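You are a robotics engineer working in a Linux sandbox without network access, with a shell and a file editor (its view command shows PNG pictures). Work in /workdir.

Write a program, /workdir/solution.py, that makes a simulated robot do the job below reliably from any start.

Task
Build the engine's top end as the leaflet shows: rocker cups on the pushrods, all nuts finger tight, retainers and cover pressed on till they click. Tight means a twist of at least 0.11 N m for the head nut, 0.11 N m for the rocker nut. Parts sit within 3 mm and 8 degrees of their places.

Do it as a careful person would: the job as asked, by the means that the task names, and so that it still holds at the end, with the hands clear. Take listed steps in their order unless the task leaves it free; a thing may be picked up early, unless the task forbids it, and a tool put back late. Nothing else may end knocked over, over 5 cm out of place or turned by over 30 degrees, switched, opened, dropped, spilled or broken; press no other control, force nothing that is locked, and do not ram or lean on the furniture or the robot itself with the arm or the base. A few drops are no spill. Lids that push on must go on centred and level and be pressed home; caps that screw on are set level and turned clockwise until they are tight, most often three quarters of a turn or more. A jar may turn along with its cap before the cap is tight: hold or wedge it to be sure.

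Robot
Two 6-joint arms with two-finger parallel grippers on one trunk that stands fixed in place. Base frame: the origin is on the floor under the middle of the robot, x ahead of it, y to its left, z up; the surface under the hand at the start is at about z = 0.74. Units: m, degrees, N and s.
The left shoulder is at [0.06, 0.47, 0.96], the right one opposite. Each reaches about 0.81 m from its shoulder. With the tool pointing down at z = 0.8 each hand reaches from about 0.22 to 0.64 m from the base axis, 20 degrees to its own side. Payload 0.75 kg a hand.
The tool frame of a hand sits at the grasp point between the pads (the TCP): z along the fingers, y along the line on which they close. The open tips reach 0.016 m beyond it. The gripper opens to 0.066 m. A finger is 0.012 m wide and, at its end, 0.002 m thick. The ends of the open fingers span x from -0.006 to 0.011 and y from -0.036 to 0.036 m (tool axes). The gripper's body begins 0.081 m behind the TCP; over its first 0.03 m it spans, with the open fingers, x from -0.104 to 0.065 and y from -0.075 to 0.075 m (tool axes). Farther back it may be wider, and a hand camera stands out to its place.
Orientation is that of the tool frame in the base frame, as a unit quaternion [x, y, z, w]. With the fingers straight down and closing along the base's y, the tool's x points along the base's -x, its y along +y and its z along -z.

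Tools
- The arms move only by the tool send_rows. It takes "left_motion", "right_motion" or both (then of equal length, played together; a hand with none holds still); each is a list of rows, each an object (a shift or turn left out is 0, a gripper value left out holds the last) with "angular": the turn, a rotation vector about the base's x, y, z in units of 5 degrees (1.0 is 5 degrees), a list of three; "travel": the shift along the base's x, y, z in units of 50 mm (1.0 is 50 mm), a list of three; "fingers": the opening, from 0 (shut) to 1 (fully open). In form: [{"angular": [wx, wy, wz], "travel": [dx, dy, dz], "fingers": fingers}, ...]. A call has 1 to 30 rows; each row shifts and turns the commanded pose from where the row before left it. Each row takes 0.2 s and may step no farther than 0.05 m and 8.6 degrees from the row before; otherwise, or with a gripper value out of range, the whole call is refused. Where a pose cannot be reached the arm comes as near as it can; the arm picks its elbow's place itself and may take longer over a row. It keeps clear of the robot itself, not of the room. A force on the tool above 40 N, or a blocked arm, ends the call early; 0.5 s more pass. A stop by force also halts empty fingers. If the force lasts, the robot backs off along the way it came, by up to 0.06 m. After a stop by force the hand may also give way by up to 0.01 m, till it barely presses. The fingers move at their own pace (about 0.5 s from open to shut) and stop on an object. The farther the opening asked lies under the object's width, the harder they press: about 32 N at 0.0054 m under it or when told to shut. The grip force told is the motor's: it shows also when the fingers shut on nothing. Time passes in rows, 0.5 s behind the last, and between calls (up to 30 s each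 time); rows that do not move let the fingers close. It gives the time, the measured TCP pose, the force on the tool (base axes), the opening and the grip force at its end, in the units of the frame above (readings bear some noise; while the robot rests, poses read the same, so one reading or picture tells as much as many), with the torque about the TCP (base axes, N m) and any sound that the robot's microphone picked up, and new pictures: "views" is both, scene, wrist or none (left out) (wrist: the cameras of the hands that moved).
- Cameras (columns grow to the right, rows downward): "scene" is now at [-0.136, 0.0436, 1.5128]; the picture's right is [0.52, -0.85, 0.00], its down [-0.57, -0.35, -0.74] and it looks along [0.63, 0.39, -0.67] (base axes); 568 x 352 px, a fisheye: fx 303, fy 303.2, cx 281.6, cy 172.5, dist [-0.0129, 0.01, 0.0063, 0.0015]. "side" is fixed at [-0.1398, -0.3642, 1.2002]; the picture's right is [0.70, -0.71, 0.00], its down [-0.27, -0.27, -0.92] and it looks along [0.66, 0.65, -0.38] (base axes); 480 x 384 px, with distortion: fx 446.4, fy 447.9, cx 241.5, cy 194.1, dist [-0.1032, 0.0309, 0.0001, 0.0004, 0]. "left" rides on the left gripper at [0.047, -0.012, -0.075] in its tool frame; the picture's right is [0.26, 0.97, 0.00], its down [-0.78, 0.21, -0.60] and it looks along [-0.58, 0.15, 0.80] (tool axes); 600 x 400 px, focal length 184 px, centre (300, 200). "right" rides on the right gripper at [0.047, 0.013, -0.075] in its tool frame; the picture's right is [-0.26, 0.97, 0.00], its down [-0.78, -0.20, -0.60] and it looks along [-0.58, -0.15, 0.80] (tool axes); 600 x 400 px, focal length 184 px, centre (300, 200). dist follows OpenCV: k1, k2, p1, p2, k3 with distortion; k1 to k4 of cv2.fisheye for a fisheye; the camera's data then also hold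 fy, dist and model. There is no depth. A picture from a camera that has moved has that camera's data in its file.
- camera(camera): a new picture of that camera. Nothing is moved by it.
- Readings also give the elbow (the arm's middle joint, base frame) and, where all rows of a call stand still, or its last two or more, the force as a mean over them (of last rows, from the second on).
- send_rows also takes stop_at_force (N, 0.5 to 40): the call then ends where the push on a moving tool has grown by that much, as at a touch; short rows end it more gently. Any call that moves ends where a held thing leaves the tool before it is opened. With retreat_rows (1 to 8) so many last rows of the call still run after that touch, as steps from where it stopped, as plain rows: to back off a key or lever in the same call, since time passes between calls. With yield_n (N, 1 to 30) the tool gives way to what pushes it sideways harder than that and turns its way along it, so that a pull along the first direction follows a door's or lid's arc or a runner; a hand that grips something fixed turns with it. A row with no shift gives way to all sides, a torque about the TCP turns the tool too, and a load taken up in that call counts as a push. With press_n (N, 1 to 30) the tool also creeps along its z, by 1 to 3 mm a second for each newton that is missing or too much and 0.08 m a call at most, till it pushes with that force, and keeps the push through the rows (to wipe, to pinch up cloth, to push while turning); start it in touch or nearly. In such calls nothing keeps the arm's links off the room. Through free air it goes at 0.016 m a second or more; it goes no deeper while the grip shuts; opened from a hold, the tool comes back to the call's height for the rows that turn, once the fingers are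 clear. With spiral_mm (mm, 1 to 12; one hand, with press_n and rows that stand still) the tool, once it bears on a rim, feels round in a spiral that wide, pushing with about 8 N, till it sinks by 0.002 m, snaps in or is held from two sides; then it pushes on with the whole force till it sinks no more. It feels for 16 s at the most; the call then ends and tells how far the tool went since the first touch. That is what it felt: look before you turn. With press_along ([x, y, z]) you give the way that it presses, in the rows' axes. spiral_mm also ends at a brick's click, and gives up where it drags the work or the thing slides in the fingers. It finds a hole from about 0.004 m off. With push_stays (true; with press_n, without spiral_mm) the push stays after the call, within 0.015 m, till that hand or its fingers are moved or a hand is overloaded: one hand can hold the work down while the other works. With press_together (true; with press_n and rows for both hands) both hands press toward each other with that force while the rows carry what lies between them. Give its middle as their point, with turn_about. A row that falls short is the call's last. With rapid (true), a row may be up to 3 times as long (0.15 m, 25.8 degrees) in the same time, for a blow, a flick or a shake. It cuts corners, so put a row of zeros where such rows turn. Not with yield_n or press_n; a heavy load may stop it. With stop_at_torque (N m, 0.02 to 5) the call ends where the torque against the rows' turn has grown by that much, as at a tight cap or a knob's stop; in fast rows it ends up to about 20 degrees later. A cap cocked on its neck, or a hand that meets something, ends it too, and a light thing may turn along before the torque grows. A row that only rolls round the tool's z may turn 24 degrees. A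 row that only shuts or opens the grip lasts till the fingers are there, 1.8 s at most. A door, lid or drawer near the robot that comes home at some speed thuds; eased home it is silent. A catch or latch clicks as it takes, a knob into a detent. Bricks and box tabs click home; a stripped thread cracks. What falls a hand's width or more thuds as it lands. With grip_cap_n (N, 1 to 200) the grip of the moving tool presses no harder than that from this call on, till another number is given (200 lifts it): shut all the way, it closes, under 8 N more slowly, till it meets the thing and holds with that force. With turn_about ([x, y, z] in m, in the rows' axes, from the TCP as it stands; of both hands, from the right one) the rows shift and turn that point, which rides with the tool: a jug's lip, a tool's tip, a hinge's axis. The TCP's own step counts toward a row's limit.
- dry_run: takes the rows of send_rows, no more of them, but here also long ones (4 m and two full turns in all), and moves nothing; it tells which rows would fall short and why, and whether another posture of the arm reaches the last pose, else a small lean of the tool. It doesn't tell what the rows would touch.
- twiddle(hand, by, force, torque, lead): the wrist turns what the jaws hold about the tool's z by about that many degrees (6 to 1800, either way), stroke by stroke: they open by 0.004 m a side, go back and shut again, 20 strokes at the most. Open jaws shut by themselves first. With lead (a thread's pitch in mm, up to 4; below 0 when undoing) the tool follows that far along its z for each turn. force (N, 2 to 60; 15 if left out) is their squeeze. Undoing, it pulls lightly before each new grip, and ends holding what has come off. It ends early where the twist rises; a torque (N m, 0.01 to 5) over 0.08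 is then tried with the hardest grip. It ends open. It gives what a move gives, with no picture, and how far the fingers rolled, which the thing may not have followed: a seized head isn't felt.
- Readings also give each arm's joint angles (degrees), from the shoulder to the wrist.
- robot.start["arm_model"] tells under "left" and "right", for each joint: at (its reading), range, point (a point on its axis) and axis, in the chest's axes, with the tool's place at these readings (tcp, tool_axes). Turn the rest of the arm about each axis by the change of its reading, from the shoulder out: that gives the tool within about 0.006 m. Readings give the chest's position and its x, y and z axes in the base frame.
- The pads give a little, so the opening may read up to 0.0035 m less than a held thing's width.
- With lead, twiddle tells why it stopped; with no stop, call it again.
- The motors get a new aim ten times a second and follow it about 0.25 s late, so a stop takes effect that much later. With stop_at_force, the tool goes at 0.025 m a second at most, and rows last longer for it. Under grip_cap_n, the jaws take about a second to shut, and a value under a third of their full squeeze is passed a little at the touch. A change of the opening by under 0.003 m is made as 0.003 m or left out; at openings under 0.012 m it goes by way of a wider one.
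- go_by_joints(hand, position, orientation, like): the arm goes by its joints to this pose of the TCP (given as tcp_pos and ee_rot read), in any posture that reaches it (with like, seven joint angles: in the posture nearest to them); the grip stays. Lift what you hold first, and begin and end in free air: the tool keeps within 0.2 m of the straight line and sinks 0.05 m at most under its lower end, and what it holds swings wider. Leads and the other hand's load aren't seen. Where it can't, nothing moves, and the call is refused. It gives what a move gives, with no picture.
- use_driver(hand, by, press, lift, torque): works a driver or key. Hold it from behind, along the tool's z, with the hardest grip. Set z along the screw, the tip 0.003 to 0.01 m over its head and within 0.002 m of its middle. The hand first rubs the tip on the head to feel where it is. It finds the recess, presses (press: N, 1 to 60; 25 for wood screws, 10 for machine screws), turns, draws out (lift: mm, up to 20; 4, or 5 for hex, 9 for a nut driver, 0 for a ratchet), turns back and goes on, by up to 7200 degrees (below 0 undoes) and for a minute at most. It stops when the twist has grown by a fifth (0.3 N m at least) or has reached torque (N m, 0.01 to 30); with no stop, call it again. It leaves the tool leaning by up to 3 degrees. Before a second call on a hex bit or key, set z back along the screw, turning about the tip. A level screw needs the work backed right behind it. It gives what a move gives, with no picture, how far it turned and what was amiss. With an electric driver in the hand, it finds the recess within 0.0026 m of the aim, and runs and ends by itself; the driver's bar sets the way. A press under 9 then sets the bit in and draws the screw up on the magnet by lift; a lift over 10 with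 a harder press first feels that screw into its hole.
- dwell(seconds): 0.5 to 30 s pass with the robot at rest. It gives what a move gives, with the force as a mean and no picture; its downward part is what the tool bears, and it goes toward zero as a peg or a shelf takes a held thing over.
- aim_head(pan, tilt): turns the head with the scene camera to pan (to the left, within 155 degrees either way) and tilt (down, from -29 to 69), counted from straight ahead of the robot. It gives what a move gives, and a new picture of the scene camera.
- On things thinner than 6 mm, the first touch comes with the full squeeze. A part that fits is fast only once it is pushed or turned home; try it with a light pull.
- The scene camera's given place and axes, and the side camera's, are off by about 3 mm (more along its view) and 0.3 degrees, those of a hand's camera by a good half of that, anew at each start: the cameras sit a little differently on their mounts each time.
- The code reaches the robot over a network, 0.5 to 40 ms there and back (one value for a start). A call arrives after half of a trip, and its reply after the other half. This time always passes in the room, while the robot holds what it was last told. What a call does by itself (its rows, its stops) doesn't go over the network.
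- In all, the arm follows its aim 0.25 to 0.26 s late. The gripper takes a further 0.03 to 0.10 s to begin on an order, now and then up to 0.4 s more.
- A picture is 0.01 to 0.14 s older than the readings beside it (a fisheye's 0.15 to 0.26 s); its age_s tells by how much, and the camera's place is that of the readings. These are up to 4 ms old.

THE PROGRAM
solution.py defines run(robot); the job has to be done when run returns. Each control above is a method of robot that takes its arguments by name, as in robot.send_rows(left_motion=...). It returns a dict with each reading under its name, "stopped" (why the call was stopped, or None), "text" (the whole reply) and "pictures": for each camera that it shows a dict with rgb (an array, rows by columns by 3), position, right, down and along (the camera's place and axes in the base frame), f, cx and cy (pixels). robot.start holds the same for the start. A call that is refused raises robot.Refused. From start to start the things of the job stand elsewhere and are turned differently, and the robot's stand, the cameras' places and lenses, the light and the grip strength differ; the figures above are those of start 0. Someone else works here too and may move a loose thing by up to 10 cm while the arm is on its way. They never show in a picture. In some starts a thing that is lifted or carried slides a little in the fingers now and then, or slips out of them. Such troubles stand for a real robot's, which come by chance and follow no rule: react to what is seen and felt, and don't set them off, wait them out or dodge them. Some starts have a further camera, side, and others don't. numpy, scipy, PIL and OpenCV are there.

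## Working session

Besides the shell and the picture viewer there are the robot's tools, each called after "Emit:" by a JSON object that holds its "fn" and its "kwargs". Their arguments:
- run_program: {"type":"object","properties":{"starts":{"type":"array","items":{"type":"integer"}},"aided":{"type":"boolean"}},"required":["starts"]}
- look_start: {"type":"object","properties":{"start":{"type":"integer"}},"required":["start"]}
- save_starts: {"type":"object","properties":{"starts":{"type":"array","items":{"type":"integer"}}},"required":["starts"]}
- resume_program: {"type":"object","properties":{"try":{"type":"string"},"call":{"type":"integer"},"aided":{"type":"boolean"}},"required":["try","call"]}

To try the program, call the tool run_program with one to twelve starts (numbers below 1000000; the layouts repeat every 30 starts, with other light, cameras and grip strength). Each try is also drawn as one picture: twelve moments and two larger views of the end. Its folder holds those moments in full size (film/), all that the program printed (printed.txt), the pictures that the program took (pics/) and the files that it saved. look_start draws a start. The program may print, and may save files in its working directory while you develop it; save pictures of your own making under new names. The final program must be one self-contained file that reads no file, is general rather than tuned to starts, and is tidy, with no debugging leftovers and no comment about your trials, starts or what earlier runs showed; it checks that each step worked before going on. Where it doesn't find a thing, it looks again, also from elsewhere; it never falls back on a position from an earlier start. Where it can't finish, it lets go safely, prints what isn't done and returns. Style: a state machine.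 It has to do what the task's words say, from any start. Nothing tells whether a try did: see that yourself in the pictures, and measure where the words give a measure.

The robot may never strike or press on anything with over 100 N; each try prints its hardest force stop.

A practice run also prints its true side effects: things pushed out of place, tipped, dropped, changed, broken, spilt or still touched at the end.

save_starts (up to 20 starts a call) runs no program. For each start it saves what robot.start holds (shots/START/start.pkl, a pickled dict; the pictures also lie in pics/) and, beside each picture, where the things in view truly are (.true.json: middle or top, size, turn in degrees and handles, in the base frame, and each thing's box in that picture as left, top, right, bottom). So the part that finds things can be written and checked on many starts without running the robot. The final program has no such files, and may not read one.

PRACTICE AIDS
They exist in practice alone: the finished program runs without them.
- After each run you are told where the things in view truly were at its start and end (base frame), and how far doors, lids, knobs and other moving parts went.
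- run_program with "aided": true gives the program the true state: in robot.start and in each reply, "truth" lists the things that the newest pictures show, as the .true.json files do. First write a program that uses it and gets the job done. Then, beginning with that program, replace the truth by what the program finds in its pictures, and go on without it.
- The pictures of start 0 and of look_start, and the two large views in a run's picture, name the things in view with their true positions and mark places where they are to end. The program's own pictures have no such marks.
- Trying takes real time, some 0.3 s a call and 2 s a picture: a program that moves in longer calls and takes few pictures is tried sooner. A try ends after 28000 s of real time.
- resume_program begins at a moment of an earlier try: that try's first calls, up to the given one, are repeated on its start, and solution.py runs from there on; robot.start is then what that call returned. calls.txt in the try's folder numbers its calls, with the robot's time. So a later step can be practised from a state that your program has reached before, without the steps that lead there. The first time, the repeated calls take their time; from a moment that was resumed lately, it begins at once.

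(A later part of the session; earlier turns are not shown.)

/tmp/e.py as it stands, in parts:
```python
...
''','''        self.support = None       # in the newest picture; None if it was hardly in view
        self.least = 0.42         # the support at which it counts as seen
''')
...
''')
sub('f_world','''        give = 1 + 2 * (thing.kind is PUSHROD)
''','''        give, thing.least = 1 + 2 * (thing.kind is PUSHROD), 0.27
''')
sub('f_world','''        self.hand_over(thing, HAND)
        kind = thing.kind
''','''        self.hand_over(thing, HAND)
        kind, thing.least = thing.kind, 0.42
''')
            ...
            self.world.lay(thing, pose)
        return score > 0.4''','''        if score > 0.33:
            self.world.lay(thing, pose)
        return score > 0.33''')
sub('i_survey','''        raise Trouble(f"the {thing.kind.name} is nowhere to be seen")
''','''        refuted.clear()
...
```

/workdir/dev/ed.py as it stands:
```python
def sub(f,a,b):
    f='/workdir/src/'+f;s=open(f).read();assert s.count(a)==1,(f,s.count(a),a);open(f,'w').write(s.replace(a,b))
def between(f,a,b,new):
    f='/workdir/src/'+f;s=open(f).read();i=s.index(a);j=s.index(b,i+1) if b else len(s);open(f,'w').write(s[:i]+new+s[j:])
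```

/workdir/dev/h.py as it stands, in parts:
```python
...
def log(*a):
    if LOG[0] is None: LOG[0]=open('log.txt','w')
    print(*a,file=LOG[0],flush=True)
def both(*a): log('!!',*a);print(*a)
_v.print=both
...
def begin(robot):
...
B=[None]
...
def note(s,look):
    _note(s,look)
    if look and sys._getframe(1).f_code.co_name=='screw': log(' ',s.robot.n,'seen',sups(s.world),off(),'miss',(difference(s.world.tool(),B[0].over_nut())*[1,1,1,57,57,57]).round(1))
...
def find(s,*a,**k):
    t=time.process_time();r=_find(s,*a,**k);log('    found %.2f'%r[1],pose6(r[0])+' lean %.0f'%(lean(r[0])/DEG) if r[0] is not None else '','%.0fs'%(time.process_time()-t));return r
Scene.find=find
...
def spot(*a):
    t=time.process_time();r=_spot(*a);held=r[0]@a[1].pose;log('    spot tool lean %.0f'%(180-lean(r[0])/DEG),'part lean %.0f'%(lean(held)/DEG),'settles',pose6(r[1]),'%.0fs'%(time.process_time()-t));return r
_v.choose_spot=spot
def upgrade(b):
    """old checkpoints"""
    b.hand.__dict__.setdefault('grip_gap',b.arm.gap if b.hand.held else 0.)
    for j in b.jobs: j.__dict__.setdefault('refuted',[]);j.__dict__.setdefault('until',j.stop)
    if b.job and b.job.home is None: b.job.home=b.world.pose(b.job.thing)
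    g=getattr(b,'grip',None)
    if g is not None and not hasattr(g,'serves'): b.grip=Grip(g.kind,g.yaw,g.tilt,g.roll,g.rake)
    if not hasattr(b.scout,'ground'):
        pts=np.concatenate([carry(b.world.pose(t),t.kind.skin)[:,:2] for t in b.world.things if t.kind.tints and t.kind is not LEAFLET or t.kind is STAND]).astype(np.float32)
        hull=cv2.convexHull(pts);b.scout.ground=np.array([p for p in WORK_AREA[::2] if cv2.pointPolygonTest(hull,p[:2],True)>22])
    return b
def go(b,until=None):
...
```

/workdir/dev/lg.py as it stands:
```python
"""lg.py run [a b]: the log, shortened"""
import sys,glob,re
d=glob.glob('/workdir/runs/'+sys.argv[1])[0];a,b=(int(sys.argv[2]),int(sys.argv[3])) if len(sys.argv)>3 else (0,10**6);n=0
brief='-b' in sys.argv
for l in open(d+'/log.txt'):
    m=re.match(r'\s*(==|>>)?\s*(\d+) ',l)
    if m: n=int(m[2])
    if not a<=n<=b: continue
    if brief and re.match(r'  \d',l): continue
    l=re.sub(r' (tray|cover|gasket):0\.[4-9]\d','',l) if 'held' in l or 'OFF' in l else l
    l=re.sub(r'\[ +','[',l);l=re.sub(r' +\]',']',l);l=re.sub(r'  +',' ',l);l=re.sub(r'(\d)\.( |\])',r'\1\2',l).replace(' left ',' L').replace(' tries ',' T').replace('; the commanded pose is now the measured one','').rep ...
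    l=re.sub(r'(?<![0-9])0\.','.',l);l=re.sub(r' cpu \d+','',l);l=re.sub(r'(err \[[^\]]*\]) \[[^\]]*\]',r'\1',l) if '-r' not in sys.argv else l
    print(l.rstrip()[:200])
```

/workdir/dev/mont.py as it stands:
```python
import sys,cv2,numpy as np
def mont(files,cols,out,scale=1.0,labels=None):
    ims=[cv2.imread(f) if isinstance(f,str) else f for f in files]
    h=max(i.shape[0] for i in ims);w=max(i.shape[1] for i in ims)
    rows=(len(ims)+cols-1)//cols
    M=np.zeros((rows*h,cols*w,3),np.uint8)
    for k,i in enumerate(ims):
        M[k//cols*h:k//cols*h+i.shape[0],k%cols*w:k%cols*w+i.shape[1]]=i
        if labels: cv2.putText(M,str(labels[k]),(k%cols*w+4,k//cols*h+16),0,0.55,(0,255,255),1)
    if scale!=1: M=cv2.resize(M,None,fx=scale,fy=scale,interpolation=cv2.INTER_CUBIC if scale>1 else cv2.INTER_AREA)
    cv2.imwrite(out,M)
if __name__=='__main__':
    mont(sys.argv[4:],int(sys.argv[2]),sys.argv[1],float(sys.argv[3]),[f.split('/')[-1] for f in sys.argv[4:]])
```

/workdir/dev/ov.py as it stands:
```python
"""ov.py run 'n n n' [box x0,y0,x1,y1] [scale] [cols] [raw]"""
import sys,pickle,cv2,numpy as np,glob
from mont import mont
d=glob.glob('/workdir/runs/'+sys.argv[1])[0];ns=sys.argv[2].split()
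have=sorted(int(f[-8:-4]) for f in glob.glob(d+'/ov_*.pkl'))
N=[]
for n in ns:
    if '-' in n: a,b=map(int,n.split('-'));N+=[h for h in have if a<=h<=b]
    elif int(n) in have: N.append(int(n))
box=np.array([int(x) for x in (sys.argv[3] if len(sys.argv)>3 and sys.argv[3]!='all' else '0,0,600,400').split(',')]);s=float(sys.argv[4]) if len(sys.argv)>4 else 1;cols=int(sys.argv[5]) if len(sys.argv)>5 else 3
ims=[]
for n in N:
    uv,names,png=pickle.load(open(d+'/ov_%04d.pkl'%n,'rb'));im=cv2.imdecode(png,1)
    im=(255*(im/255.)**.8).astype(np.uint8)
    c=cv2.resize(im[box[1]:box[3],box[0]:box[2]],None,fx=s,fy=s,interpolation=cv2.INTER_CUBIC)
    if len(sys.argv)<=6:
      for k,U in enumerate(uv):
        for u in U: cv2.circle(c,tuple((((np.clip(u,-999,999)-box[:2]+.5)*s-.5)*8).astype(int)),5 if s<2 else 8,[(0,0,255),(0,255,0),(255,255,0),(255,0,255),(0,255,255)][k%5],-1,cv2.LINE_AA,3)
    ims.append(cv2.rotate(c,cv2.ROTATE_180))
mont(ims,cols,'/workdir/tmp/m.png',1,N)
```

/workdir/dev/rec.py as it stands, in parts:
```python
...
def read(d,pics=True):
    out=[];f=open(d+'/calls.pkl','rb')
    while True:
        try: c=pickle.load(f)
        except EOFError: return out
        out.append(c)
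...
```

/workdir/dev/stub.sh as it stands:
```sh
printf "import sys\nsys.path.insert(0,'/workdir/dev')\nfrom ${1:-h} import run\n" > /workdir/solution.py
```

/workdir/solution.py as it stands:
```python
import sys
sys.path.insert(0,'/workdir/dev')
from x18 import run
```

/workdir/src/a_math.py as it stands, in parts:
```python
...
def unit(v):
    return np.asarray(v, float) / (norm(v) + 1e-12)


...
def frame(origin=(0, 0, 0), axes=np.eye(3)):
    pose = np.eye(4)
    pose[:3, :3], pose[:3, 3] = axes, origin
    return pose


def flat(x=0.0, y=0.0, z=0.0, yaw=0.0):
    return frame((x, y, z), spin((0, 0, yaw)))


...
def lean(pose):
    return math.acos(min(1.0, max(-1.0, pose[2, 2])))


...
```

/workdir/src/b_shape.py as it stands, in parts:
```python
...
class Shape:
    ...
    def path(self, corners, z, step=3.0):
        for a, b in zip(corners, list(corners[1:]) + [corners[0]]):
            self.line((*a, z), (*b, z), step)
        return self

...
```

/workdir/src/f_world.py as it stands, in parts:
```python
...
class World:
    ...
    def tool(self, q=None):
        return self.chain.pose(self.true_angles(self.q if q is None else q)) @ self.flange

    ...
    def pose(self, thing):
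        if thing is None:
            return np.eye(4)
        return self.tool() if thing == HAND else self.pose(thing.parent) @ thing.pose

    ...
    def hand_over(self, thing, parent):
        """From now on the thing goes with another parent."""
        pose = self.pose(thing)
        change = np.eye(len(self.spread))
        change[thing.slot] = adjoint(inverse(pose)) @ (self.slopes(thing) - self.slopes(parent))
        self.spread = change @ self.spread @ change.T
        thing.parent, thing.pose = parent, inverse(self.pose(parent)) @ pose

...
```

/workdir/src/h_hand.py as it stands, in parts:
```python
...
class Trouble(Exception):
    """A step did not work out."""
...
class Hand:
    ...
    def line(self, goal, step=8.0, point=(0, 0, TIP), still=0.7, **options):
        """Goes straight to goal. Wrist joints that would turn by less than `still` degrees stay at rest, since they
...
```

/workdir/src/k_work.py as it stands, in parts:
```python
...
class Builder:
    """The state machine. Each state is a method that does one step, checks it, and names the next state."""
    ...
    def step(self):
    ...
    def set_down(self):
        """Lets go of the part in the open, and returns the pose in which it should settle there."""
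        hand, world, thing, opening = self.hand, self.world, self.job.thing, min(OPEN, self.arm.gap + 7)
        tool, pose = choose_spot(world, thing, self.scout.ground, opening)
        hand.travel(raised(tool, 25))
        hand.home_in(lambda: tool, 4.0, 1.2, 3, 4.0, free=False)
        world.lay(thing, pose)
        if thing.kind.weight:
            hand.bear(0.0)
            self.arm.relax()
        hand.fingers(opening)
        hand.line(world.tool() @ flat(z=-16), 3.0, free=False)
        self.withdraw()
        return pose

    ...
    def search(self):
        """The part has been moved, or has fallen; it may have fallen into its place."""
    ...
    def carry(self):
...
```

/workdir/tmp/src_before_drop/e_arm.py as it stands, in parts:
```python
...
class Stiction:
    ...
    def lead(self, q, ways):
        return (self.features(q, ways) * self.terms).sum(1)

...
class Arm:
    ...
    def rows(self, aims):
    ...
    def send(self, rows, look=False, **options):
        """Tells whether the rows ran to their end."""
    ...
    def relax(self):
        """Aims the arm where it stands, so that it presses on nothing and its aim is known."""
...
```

```bash
cd /workdir; sed -i "s#f='/workdir/src/'+f;#f='/workdir/src/'+f+'.py'*(not f.endswith('.py'));#" dev/ed.py; python3 - <<'E'
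s=open('/tmp/e.py').read()
i=s.index("sub('f_world','''        give = 1");j=s.index("sub('f_world','''        self.hand_over(thing, HAND)")
s=s[:i]+s[j:]
s=s.replace("""        if score > 0.33:
            self.world.lay(thing, pose)
""","""        if score > 0.33:
            self.world.lay(thing, pose)
            thing.least = 0.27
""")
s=s.replace("kind, thing.least = thing.kind, 0.42","kind, thing.least = thing.kind, SEEN").replace("self.least = 0.42         #","self.least = SEEN         #")
s+='''
sub('f_world','HAND = "hand"\\n','HAND = "hand"\\nSEEN = 0.42\\n')
sub('i_survey',"""                return
        raise Trouble(f"the {thing.kind.name} is nowhere""","""                return
        refuted.clear()
        raise Trouble(f"the {thing.kind.name} is nowhere""")
sub('k_work',"""< self.arm.gap - self.grip.width < 2.4:
""","""< self.arm.gap - self.grip.width < 2.4:
            self.world.shunned.append(self.world.tool())
            self.job.refuted += [carry(self.world.pose(self.job.thing), kind.middle)] * (self.arm.gap < 2)
            self.job.thing.least = SEEN
""")
sub('k_work',"""        around = world.pose(thing)[:3, 3]
""","""        around, thing.least = world.pose(thing)[:3, 3], SEEN
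""")
'''
open('/tmp/e.py','w').write(s)
E
cd dev; PYTHONPATH=. python3 /tmp/e.py; python3 - <<'E'
s=open('h.py').read()
s=s.replace("    for j in b.jobs: j.__dict__.setdefault('refuted'","    b.world.__dict__.setdefault('shunned',[])\n    for t in b.world.things: t.__dict__.setdefault('least',SEEN)\n    for j in b.jobs: j.__dict__.setdefault('refuted'")
open('h.py','w').write(s)
E
cat v.py; cd ..; sh dev/stub.sh; cat solution.py
```

```text
from g import *
import time
for _f in sorted(glob.glob('/workdir/src/*.py')): exec(compile(open(_f).read(),_f,'exec'))
exec(open('/workdir/dev/draw.py').read())
HAND_CAM=frame((47.2,-12.4,-75.6),Rotation.from_matrix([[0.2563,-0.7756,-0.5768],[0.9666,0.2055,0.1531],[-0.0002,-0.5968,0.8024]]).as_matrix())
def maskf(pic,gap,cam=HAND_CAM,grow=4):
    for points in both_sides(FINGER, gap) + both_sides(KNUCKLE, gap): pic.cover(carry(inverse(cam), points),grow)
import sys
sys.path.insert(0,'/workdir/dev')
from h import run
```

Emit:
{"fn": "resume_program", "kwargs": {"try": "037_start65", "call": 464, "aided": true}}

```text
start 65: the program ran to its end; ended at 1465 s after 154 calls; force stops 0; side effects: none; picture: runs/042_start65/film.png
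truly, at the start (base frame, m): locating dowel middle [0.536, 0.134, 0.76], turned -110.0 degrees; locating dowel middle [0.519, 0.087, 0.76], turned -110.0 degrees; copper head gasket middle [0.295, 0.498, 0.755], turned -93.0 degrees; cylinder head middle [0.499, 0.54, 0.784], turned -83.0 degrees; valve spring middle [0.479, 0.154, 0.761], turned -110.0 degrees; engine pushrod middle [0.495, 0.021, 0.805], turned -110.0 degrees; rocker arm middle [0.415, 0.06, 0.757], turned -110.0 degrees; valve spring middle [0.462, 0.107, 0.761], turned -110.0 degrees; engine pushrod middle [0.477, -0.031, 0.805], turned -110.0 degrees; rocker arm middle [0.4, 0.018, 0.757], turned -110.0 degrees; head nut middle [0.366, 0.194, 0.761], turned -110.0 degrees; head nut middle [0.347, 0.14, 0.761], turned -110.0 degrees; head nut middle [0.327, 0.085, 0.761], turned -110.0 degrees; head nut middle [0.307, 0.031, 0.761], turned -110.0 degrees; spring retainer middle [0.423, 0.174, 0.754], turned -110.0 degrees; rocker nut middle [0.413, -0.032, 0.757], turned -110.0 degrees
truly, at the end (base frame, m): locating dowel middle [0.445, 0.286, 0.824], turned -54.0 degrees; copper head gasket middle [0.456, 0.34, 0.823], turned -90.0 degrees; cylinder head middle [0.451, 0.341, 0.868], turned -90.0 degrees; valve spring middle [0.432, 0.362, 0.871], turned -90.0 degrees; rocker arm middle [0.457, 0.361, 0.9], turned -92.0 degrees; valve spring middle [0.432, 0.32, 0.871], turned -74.0 degrees; engine pushrod middle [0.482, 0.32, 0.841], turned -58.0 degrees; rocker arm middle [0.457, 0.319, 0.9], turned -91.0 degrees; head nut middle [0.412, 0.394, 0.865], turned -31.0 degrees; head nut middle [0.498, 0.286, 0.865], turned -103.0 degrees; head nut middle [0.412, 0.286, 0.865], turned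 -110.0 degrees; spring retainer middle [0.431, 0.362, 0.886], turned -113.0 degrees; rocker nut middle [0.455, 0.32, 0.912], turned -100.0 degrees; spring retainer middle [0.431, 0.32, 0.886], turned -81.0 degrees; rocker nut middle [0.455, 0.362, 0.912], turned 18.0 degrees; valve cover middle [0.455, 0.341, 0.899], turned -91.0 degrees
resumed /workdir/runs/040_start65/ck_0464_1104.50.pkl
The top end is built.
```

```bash
cd /workdir; python3 dev/lg.py 042_start65 464 497 | cut -c1-170
```

```text
== 464 search rocker nut L3 T1
 465 t1106 travel err [.2 .7 1.2] F[1 0 1] gap 66.1/0N tray:.61 rockern:.03
 found .55 [309.6 45.9 756.9] [89.1 14.8 14.7] lean 90 0s
 466 t1113 travel err [.6 -1.8 1.9] F[1 -3 -2] gap 66.1/0N block:.47 tray:.80 head:.35 rockern:.50
 found .39 [309.7 44.4 757.1] [90.3 15.7 15.4] lean 91 0s
== 466 approach rocker nut L3 T2
 467 t1118 travel err [-2 -.6 -.3] F[1 -3 -1] gap 24.6/0N tray:.67 rockern:.46
 SideGrip yaw 0 tilt -28 rake 0 [58 27 108 18 16 152] [314.1 32.2 756.6] [-87.9 -14.4 14.7]
== 467 grasp rocker nut L3 T2
 468 t1120 line err [-.8 -.5 -1.5] F[0 -1 0] gap 24.6/0N rockern:.59
 469 t1122 line err [-.9 -.7 1] F[-1 3 3] gap 24.6/0N tray:.67 rockern:.50
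 470 t1123 fingers F[-2 3 2] gap 15.1/33N
== 470 lift rocker nut L3 T2
 471 t1125 line err [.9 -1.2 1.5] F[2 -2 -3] gap 15.1/33N rockern:.38 held [7.9 0 14.8] 60
== 471 regrip rocker nut L3 T2
 spot tool lean 47 part lean 13 settles [496 522 740] [0 0 -60] 2s
 473 t1142 travel err [.7 -.8 -1.9] F[1 0 2] gap 15.1/33N block:.57 rockern:.51 held [8.1 .1 15.3] 59
 474 t1144 line err [1.5 1.4 .1] F[-2 -1 5] gap 15.1/34N rockern:.42 held [8.1 .1 15.3] 59
 475 t1146 fingers F[-4 0 4] gap 22.1/1N
 476 t1148 line err [-.8 .9 -2.2] F[2 0 -3] gap 22.1/0N
 477 t1150 line err [-1 -.6 -1.7] F[2 1 -4] gap 22.1/0N block:.59 rockern:.34
 478 t1152 travel err [-.3 -.4 -1.5] F[1 1 -3] gap 66.1/0N cover:.97 rockern:.38
 found .50 [496.1 522.1 739.9] [.6 -2.2 24.9] lean 2 0s
== 478 approach rocker nut L3 T3
 479 t1159 travel err [2.3 0 1.2] F[0 0 1] gap 26.0/0N cover:.91 rockern:.66
 Grip yaw 0 tilt 0 rake 0 [-6 31 97 -2 50 20] [498.9 522.7 740.2] [.8 -1.1 26.3]
== 479 grasp rocker nut L3 T3
 480 t1161 line err [-.2 .2 .1] F[-3 0 1] gap 26.0/0N cover:.88 rockern:.70
 481 t1163 line err [-.2 .7 -.8] F[1 0 2] gap 26.0/0N cover:.54 rockern:.43
 482 t1164 fingers F[1 0 5] gap 12.9/33N
== 482 lift rocker nut L3 T3
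 483 t1166 line err [-0 .4 -1.5] F[1 0 -2] gap 12.9/33N rockern:.68 held [-.2 -0 17.1] 1
== 483 carry rocker nut L3 T3
 484 t1171 travel err [-.3 .7 1.8] F[4 -1 -1] gap 12.9/33N block:.77 head:.62 rockern:.34 held [-.2 -0 17.1] 1 OFF [-.7 -.4 30.1] [-.1 .2 70.5]
== 484 start_nut rocker nut L3 T3
 485 t1174 line err [-.4 .1 -.9] F[-1 1 2] gap 12.9/33N block:.75 head:.61 rockern:.47 held [-.2 -0 17.4] 1 OFF [-0 -.5 7.4] [.1 -.1 70.6]
 486 t1176 line err [-.4 -0 3] F[-6 2 8] gap 12.9/33N block:.75 head:.60 rockern:.46 held [-.2 -0 17.5] 2 OFF [0 -.4 7.2] [.2 -.2 70.6]
== 486 screw rocker nut L3 T3
 487 t1179 roll -2>-151 tw .03 F[-9 2 7] gap 12.9/33N true -110.0 .918
 488 t1183 roll -151>148 tw -.01 F[1 0 1] gap 23.0/0N true -110.0 .918
 488 seen block:.62 head:.48 rockern:.46 OFF [-.1 0 5.8] [-.1 -.1 -75.4] miss [2.7 -.5 -4.9 .4 1.3 -4.1]
== 488 screw rocker nut L3 T3
 489 t1185 line err [0 -.5 -.1] F[4 0 1] gap 23.0/0N block:.58 head:.47 rockern:.53 OFF [-.1 0 5.9] [-.1 -.2 -75.2]
 490 t1186 fingers F[3 0 0] gap 13.2/33N
 491 t1190 roll 152>-153 tw .03 F[6 -1 -3] gap 12.9/33N true -51.0 .917
 492 t1194 roll -153>147 tw -.03 F[2 -1 0] gap 23.0/0N true -51.0 .917
 492 seen block:.58 head:.50 rockern:.57 OFF [-0 -0 5.4] [0 -.1 -78.2] miss [-.8 -.2 .8 .1 -.3 -2.3]
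== 492 screw rocker nut L3 T3
 493 t1195 fingers F[1 0 0] gap 12.9/32N
 494 t1199 roll 147>-153 tw .00 F[4 0 0] gap 12.9/33N true 9.0 .916
 495 t1203 roll -153>147 tw .03 F[1 -1 0] gap 23.0/0N true 9.0 .916
 495 seen block:.58 head:.50 rockern:.59 OFF [-0 0 4.5] [-0 -.1 -78.3] miss [-1.2 -.4 1.7 0 -.4 -2.4]
== 495 screw rocker nut L3 T3
 496 t1205 line err [-.2 .4 .6] F[-3 2 -1] gap 23.0/0N block:.59 head:.48 rockern:.58 OFF [-.1 0 4.5] [-.1 -.1 -78.4]
 497 t1206 fingers F[-4 0 0] gap 12.9/33N
```

Emit:
{"fn": "resume_program", "kwargs": {"try": "037_start63", "call": 462, "aided": true}}

```text
start 63: the program ran to its end; ended at 1661 s after 219 calls; force stops 0; side effects: none; picture: runs/043_start63/film.png
truly, at the start (base frame, m): locating dowel middle [0.547, 0.152, 0.76], turned -83.0 degrees; locating dowel middle [0.553, 0.103, 0.76], turned -83.0 degrees; copper head gasket middle [0.433, 0.564, 0.755], turned -105.0 degrees; cylinder head middle [0.593, 0.566, 0.784], turned -87.0 degrees; valve spring middle [0.488, 0.145, 0.761], turned -83.0 degrees; engine pushrod middle [0.561, 0.033, 0.805], turned -83.0 degrees; rocker arm middle [0.473, 0.032, 0.757], turned -83.0 degrees; valve spring middle [0.494, 0.095, 0.761], turned -83.0 degrees; engine pushrod middle [0.568, -0.022, 0.805], turned -83.0 degrees; rocker arm middle [0.478, -0.012, 0.757], turned -83.0 degrees; head nut middle [0.368, 0.131, 0.761], turned -83.0 degrees; head nut middle [0.375, 0.073, 0.761], turned -83.0 degrees; head nut middle [0.382, 0.016, 0.761], turned -83.0 degrees; head nut middle [0.389, -0.042, 0.761], turned -83.0 degrees; spring retainer middle [0.428, 0.138, 0.754], turned -83.0 degrees; rocker nut middle [0.511, -0.051, 0.757],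 turned -83.0 degrees
truly, at the end (base frame, m): locating dowel middle [0.495, 0.394, 0.824], turned -70.0 degrees; locating dowel middle [0.495, 0.286, 0.824], turned -60.0 degrees; copper head gasket middle [0.505, 0.34, 0.823], turned -90.0 degrees; cylinder head middle [0.502, 0.34, 0.868], turned -90.0 degrees; valve spring middle [0.483, 0.361, 0.871], turned -41.0 degrees; engine pushrod middle [0.532, 0.361, 0.841], turned -50.0 degrees; rocker arm middle [0.507, 0.361, 0.9], turned -91.0 degrees; valve spring middle [0.483, 0.319, 0.871], turned -59.0 degrees; engine pushrod middle [0.532, 0.32, 0.841], turned -150.0 degrees; rocker arm middle [0.509, 0.319, 0.9], turned -91.0 degrees; head nut middle [0.462, 0.394, 0.865], turned -88.0 degrees; head nut middle [0.548, 0.286, 0.865], turned -94.0 degrees; head nut middle [0.462, 0.286, 0.865], turned -49.0 degrees; head nut middle [0.548, 0.394, 0.865], turned -27.0 degrees; spring retainer middle [0.482, 0.361, 0.886], turned -51.0 degrees; rocker nut middle [0.506, 0.319, 0.912], turned -102.0 degrees
resumed /workdir/runs/037_start63/ck_0462_1100.70.pkl
The top end is built.
```

```bash
cd /workdir; python3 dev/lg.py 043_start63 462 500 | cut -c1-150
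```

```text
== 462 search rocker L4 T2
 463 t1104 travel err [-.9 -1.1 .8] F[-1 1 -2] gap 66.0/0N tray:.66 rocker:.01
 found .63 [481.8 33.7 758.3] [-70.5 -68.2 -71] lean 90 12s
 464 t1122 travel err [-.6 -.5 .9] F[1 -1 1] gap 66.0/0N tray:.67 rocker:.51
 found .53 [482.1 33.3 758.2] [-69.1 -68 -70.6] lean 89 1s
== 464 approach rocker L4 T3
 465 t1130 travel err [-.1 .1 -2.4] F[-6 6 1] gap 26.0/0N tray:.64 rocker:.61
 SideGrip yaw 0 tilt 8 rake 0 [48 59 40 -6 74 48] [482 33.9 757.6] [-70.7 -66.7 -69.9]
== 465 grasp rocker L4 T3
 466 t1131 line err [-1.1 .1 -.3] F[1 -2 0] gap 26.0/0N tray:.56 rocker:.61
 467 t1134 line err [-.1 0 -.4] F[-4 5 1] gap 26.0/0N tray:.55 rocker:.59
 468 t1135 fingers F[-2 2 2] gap 9.7/33N
== 468 lift rocker L4 T3
 469 t1137 line err [1.4 -2.4 3.1] F[4 -4 -2] gap 9.7/33N rocker:.59 held [3.2 -7.2 13.8] 90
== 469 regrip rocker L4 T3
 spot tool lean 54 part lean 36 settles [416.4 122.7 751.5] [0 0 150] 1s
 471 t1148 travel err [-.2 -.7 1.6] F[-2 2 1] gap 9.7/33N rocker:.61 held [3.2 -7.5 13.8] 90
 472 t1150 line err [.8 -.9 -.1] F[-2 0 1] gap 9.7/33N rocker:.63 held [3.2 -7.6 13.7] 89
 473 t1151 fingers F[-2 1 1] gap 16.8/0N
 474 t1154 line err [.1 1 -2] F[2 -2 -2] gap 16.8/0N
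 475 t1155 line err [-.6 1 -1.2] F[3 -2 -3] gap 16.8/0N tray:.68 rocker:.33
 477 t1166 travel err [1.6 -1.1 -.4] F[-4 3 0] gap 66.0/0N block:.60 tray:.78 head:.44 rocker:.28
 found .59 [423.3 118.7 757.9] [111 -22.6 115.9] lean 87 1s
== 477 approach rocker L4 T4
 479 t1176 travel err [2 .1 .4] F[-3 2 2] gap 26.0/0N tray:.71 rocker:.70
 SideGrip yaw 0 tilt 0 rake 0 [45 42 73 -1 64 -70] [423.1 118.8 757.8] [111.7 -21.6 115.8]
== 479 grasp rocker L4 T4
 480 t1178 line err [.2 .8 .8] F[1 0 1] gap 26.0/0N tray:.68 rocker:.57
 481 t1180 line err [.1 .6 .5] F[1 -1 2] gap 26.0/0N tray:.69 rocker:.52
 482 t1181 fingers F[1 0 9] gap 9.7/33N
== 482 lift rocker L4 T4
 483 t1183 line err [.3 .1 -.8] F[-1 -1 -2] gap 9.7/33N rocker:.57 held [2.4 -7.4 15.1] 90
== 483 regrip rocker L4 T4
 spot tool lean 54 part lean 36 settles [424 82.8 751.4] [0 0 180] 1s
 484 t1190 travel err [.6 -.1 -.3] F[-2 3 1] gap 9.7/33N rocker:.62 held [2.5 -7.7 14.9] 90
 485 t1193 line err [-.3 -.7 .7] F[-1 3 0] gap 9.7/34N rocker:.57 held [2.5 -7.7 14.7] 89
 486 t1194 fingers F[0 4 1] gap 16.8/0N
 487 t1196 line err [-.8 .3 -2.4] F[2 -3 -2] gap 16.8/0N
 488 t1198 line err [-1 -.1 -1.3] F[1 -4 -3] gap 16.8/0N tray:.54 rocker:.35
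 490 t1206 travel err [1.4 -.8 -.2] F[-4 5 0] gap 66.0/0N block:.60 tray:.81 head:.45 rocker:.33
 found .51 [420.5 82.2 758.4] [-126.1 -3.6 -125.5] lean 90 1s
== 490 approach rocker L4 T5
 492 t1217 travel err [-1.8 .4 -.4] F[0 0 0] gap 26.0/0N tray:.55 rocker:.41
 SideGrip yaw 0 tilt 0 rake 0 [47 46 65 -0 69 -40] [420 82 758.2] [-123.8 -5.8 -126.4]
== 492 grasp rocker L4 T5
 493 t1219 line err [-.2 -.5 .6] F[1 -1 1] gap 26.0/0N tray:.54 rocker:.34
 494 t1221 line err [.1 .8 -.8] F[-4 4 2] gap 26.0/0N tray:.55 rocker:.24
 495 t1222 fingers F[-1 1 1] gap 9.7/33N
== 495 lift rocker L4 T5
 496 t1224 line err [.5 -.1 -1.6] F[0 1 -2] gap 9.7/33N rocker:.42 held [3.8 -7 14.1] 90
== 496 regrip rocker L4 T5
 spot tool lean 54 part lean 36 settles [424 82.8 751.3] [0 0 180] 1s
 497 t1231 travel err [-.5 1 .4] F[-2 2 2] gap 9.7/33N rocker:.52 held [2.8 -7.5 14.7] 90
 498 t1234 line err [-.8 0 .3] F[-1 3 0] gap 9.7/33N rocker:.53 held [2.8 -7.7 14.5] 89
 499 t1235 fingers F[-1 4 1] gap 16.8/0N
 500 t1237 line err [.7 -.1 -2] F[2 -3 -3] gap 16.8/0N
```

```bash
cd /workdir; grep -E "^==|spot|found|Grip|!!" runs/043_start63/log.txt | sed -n 22,60p | cut -c1-130; cd dev; python3 ov.py 043_start63 "471 472 475 484 485 488" 180,60,420,260 1.6 3
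```

```text
== 495 lift rocker left 4 tries 5 cpu 25
== 496 regrip rocker left 4 tries 5 cpu 25
    spot tool lean 54 part lean 36 settles [424.   82.8 751.3] [  0.   0. 180.] 1s
    found 0.70 [429.1  80.  758.2] [125.8   0.8 127.8] lean 89 1s
== 503 approach rocker left 4 tries 6 cpu 29
    SideGrip yaw 0 tilt 0 rake 0 [ 47.  48.  61.  -0.  70. -43.] [428.8  80.2 758.1] [125.8   1.  127.8]
== 505 grasp rocker left 4 tries 6 cpu 29
== 508 lift rocker left 4 tries 6 cpu 29
== 509 regrip rocker left 4 tries 6 cpu 30
    spot tool lean 54 part lean 36 settles [424.   82.8 751.3] [  0.   0. 180.] 1s
    found 0.79 [421.2  82.2 751.3] [   0.4    0.5 -177.9] lean 0 1s
== 516 approach rocker left 4 tries 7 cpu 33
    Grip yaw 90 tilt 0 rake 0 [ 48.  46.  67.  -0.  67. -40.] [420.9  83.3 752.1] [   1.9   -0.4 -177.7]
== 518 grasp rocker left 4 tries 7 cpu 34
== 522 lift rocker left 4 tries 7 cpu 34
== 523 carry rocker left 4 tries 7 cpu 34
== 524 insert rocker left 4 tries 7 cpu 35
== 530 release rocker left 4 tries 7 cpu 37
== 532 check rocker left 4 tries 7 cpu 37
== 532 next rocker left 3 tries 7 cpu 37
== 532 approach rocker nut left 3 tries 0 cpu 37
    Grip yaw 0 tilt 24 rake 0 [ 50.  60.  41.  14.  59. -39.] [451.4 -55.2 752. ] [ -0.1  -0.4 -83. ]
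== 533 grasp rocker nut left 3 tries 0 cpu 38
== 537 lift rocker nut left 3 tries 0 cpu 38
== 538 carry rocker nut left 3 tries 0 cpu 38
== 539 start_nut rocker nut left 3 tries 0 cpu 39
== 542 release rocker nut left 3 tries 0 cpu 40
== 544 check rocker nut left 3 tries 0 cpu 41
== 544 approach rocker nut left 3 tries 1 cpu 41
    Grip yaw 0 tilt 0 rake 0 [14. 21. 79. -0. 80.  5.] [503.1 362.8 911.3] [ 0.   0.4 -8.5]
== 545 grasp rocker nut left 3 tries 1 cpu 41
== 548 screw rocker nut left 3 tries 1 cpu 42
== 551 screw rocker nut left 3 tries 1 cpu 42
== 555 screw rocker nut left 3 tries 1 cpu 43
== 559 screw rocker nut left 3 tries 1 cpu 43
== 563 screw rocker nut left 3 tries 1 cpu 44
== 567 screw rocker nut left 3 tries 1 cpu 44
== 571 screw rocker nut left 3 tries 1 cpu 45
== 575 screw rocker nut left 3 tries 1 cpu 46
```

View /workdir/tmp/m.png

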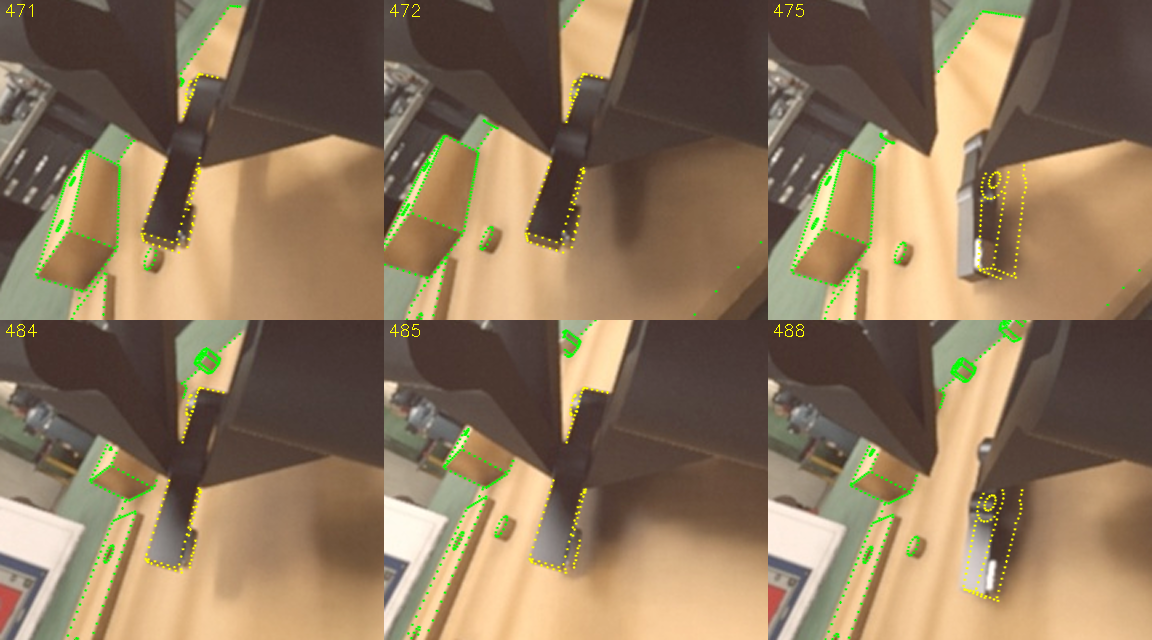

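```bash
cd /workdir; cat > /tmp/e.py <<'E'
from ed import *
sub('k_work','''        hand.line(world.tool() @ flat(z=-16), 3.0, free=False)
''','''        tool = world.tool()
        back = -tool[:3, 2] * (1, 1, abs(tool[2, 1]) < 0.5)    # a finger that lies over the part tips it back as it leaves
        hand.line(frame(tool[:3, 3] + 18 * unit(back), tool[:3, :3]), 3.0, free=False)
''')
E
cd dev; PYTHONPATH=. python3 /tmp/e.py; cat > x19.py <<'E'
"""closed loop: every part is dropped once early in its carry"""
from h import *
import h,random
KINDS_DROPPED=os.environ.get('KD')
def install(b,rnd,want):
    hand,w,arm=b.hand,b.world,b.arm;done=set();carry_=Builder.carry
    def cut(path,opening=None,look=False,free=True):
        del hand.follow
        k=rnd.randint(2,7);rows=arm.rows([q+arm.stiction.lead(q,np.sign(q-arm.q)) for q in path[:k+1]])
        rows[max(0,len(rows)-2)]['fingers']=min(1,(arm.gap+10)/OPEN);arm.send(rows+[{}]*3+[{'fingers':0}]*2);arm.relax();hand.note(False)
        raise Trouble('let fall')
    def carry(s):
        if id(s.job) not in done and s.job.kind in want:
            done.add(id(s.job));hand.follow=cut
        try: return carry_(s)
        finally: hand.__dict__.pop('follow',None)
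    Builder.carry=carry
def run(robot,want=(DOWEL,GASKET,HEAD_NUT,SPRING,RETAINER,PUSHROD,ROCKER,ROCKER_NUT,COVER)):
    b=begin(robot);B[0]=b;rnd=random.Random(os.getcwd());h.QUIET[0]=True
    if b.state=='survey':
        b.step();nuts=[j for j in b.jobs if j.kind is HEAD_NUT][1:];b.jobs=[j for j in b.jobs if j not in nuts]
    install(b,rnd,want)
    while b.jobs:
        j,n=b.jobs[0],b.robot.n;h.NOTES.clear()
        go(b,lambda b:b.state in('finish','report') or b.state=='next' and b.job is j and j not in b.jobs)
        ok=j not in b.jobs
        print('%-10s %s n%d+%d T%d'%(j.kind.name,'ok' if ok else 'FAIL',n,b.robot.n-n,j.tries),' '.join(h.NOTES)[:230])
        if not ok:
            if j.kind in(GASKET,CYLINDER_HEAD,SPRING,RETAINER,PUSHROD,ROCKER,ROCKER_NUT): b.jobs=[k for k in b.jobs if k.kind is j.kind or j.kind is SPRING and k.kind is PUSHROD]
            b.jobs.remove(j);j.thing.watched=False;b.state='next'
    b.state='finish';go(b)
E
python3 - <<'E'
s=open('h.py').read()
s=s.replace("def both(*a): log('!!',*a);print(*a)","QUIET=[False];NOTES=[]\ndef both(*a):\n    log('!!',*a)\n    if not QUIET[0]: print(*a)\n    elif not re.search('DROP|let fall',str(a[0])): NOTES.append('['+str(a[0])[:40]+']')")
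s=s.replace("log('    found %.2f'%r[1],","NOTES.append('%.2f/%d'%(r[1],lean(r[0])/DEG) if r[0] is not None else '-');log('    found %.2f'%r[1],")
s=s.replace("held=r[0]@a[1].pose;","held=r[0]@a[1].pose;NOTES.append('set');")
open('h.py','w').write(s)
E
cd ..; sh dev/stub.sh x19
```

```text
(no output)
```

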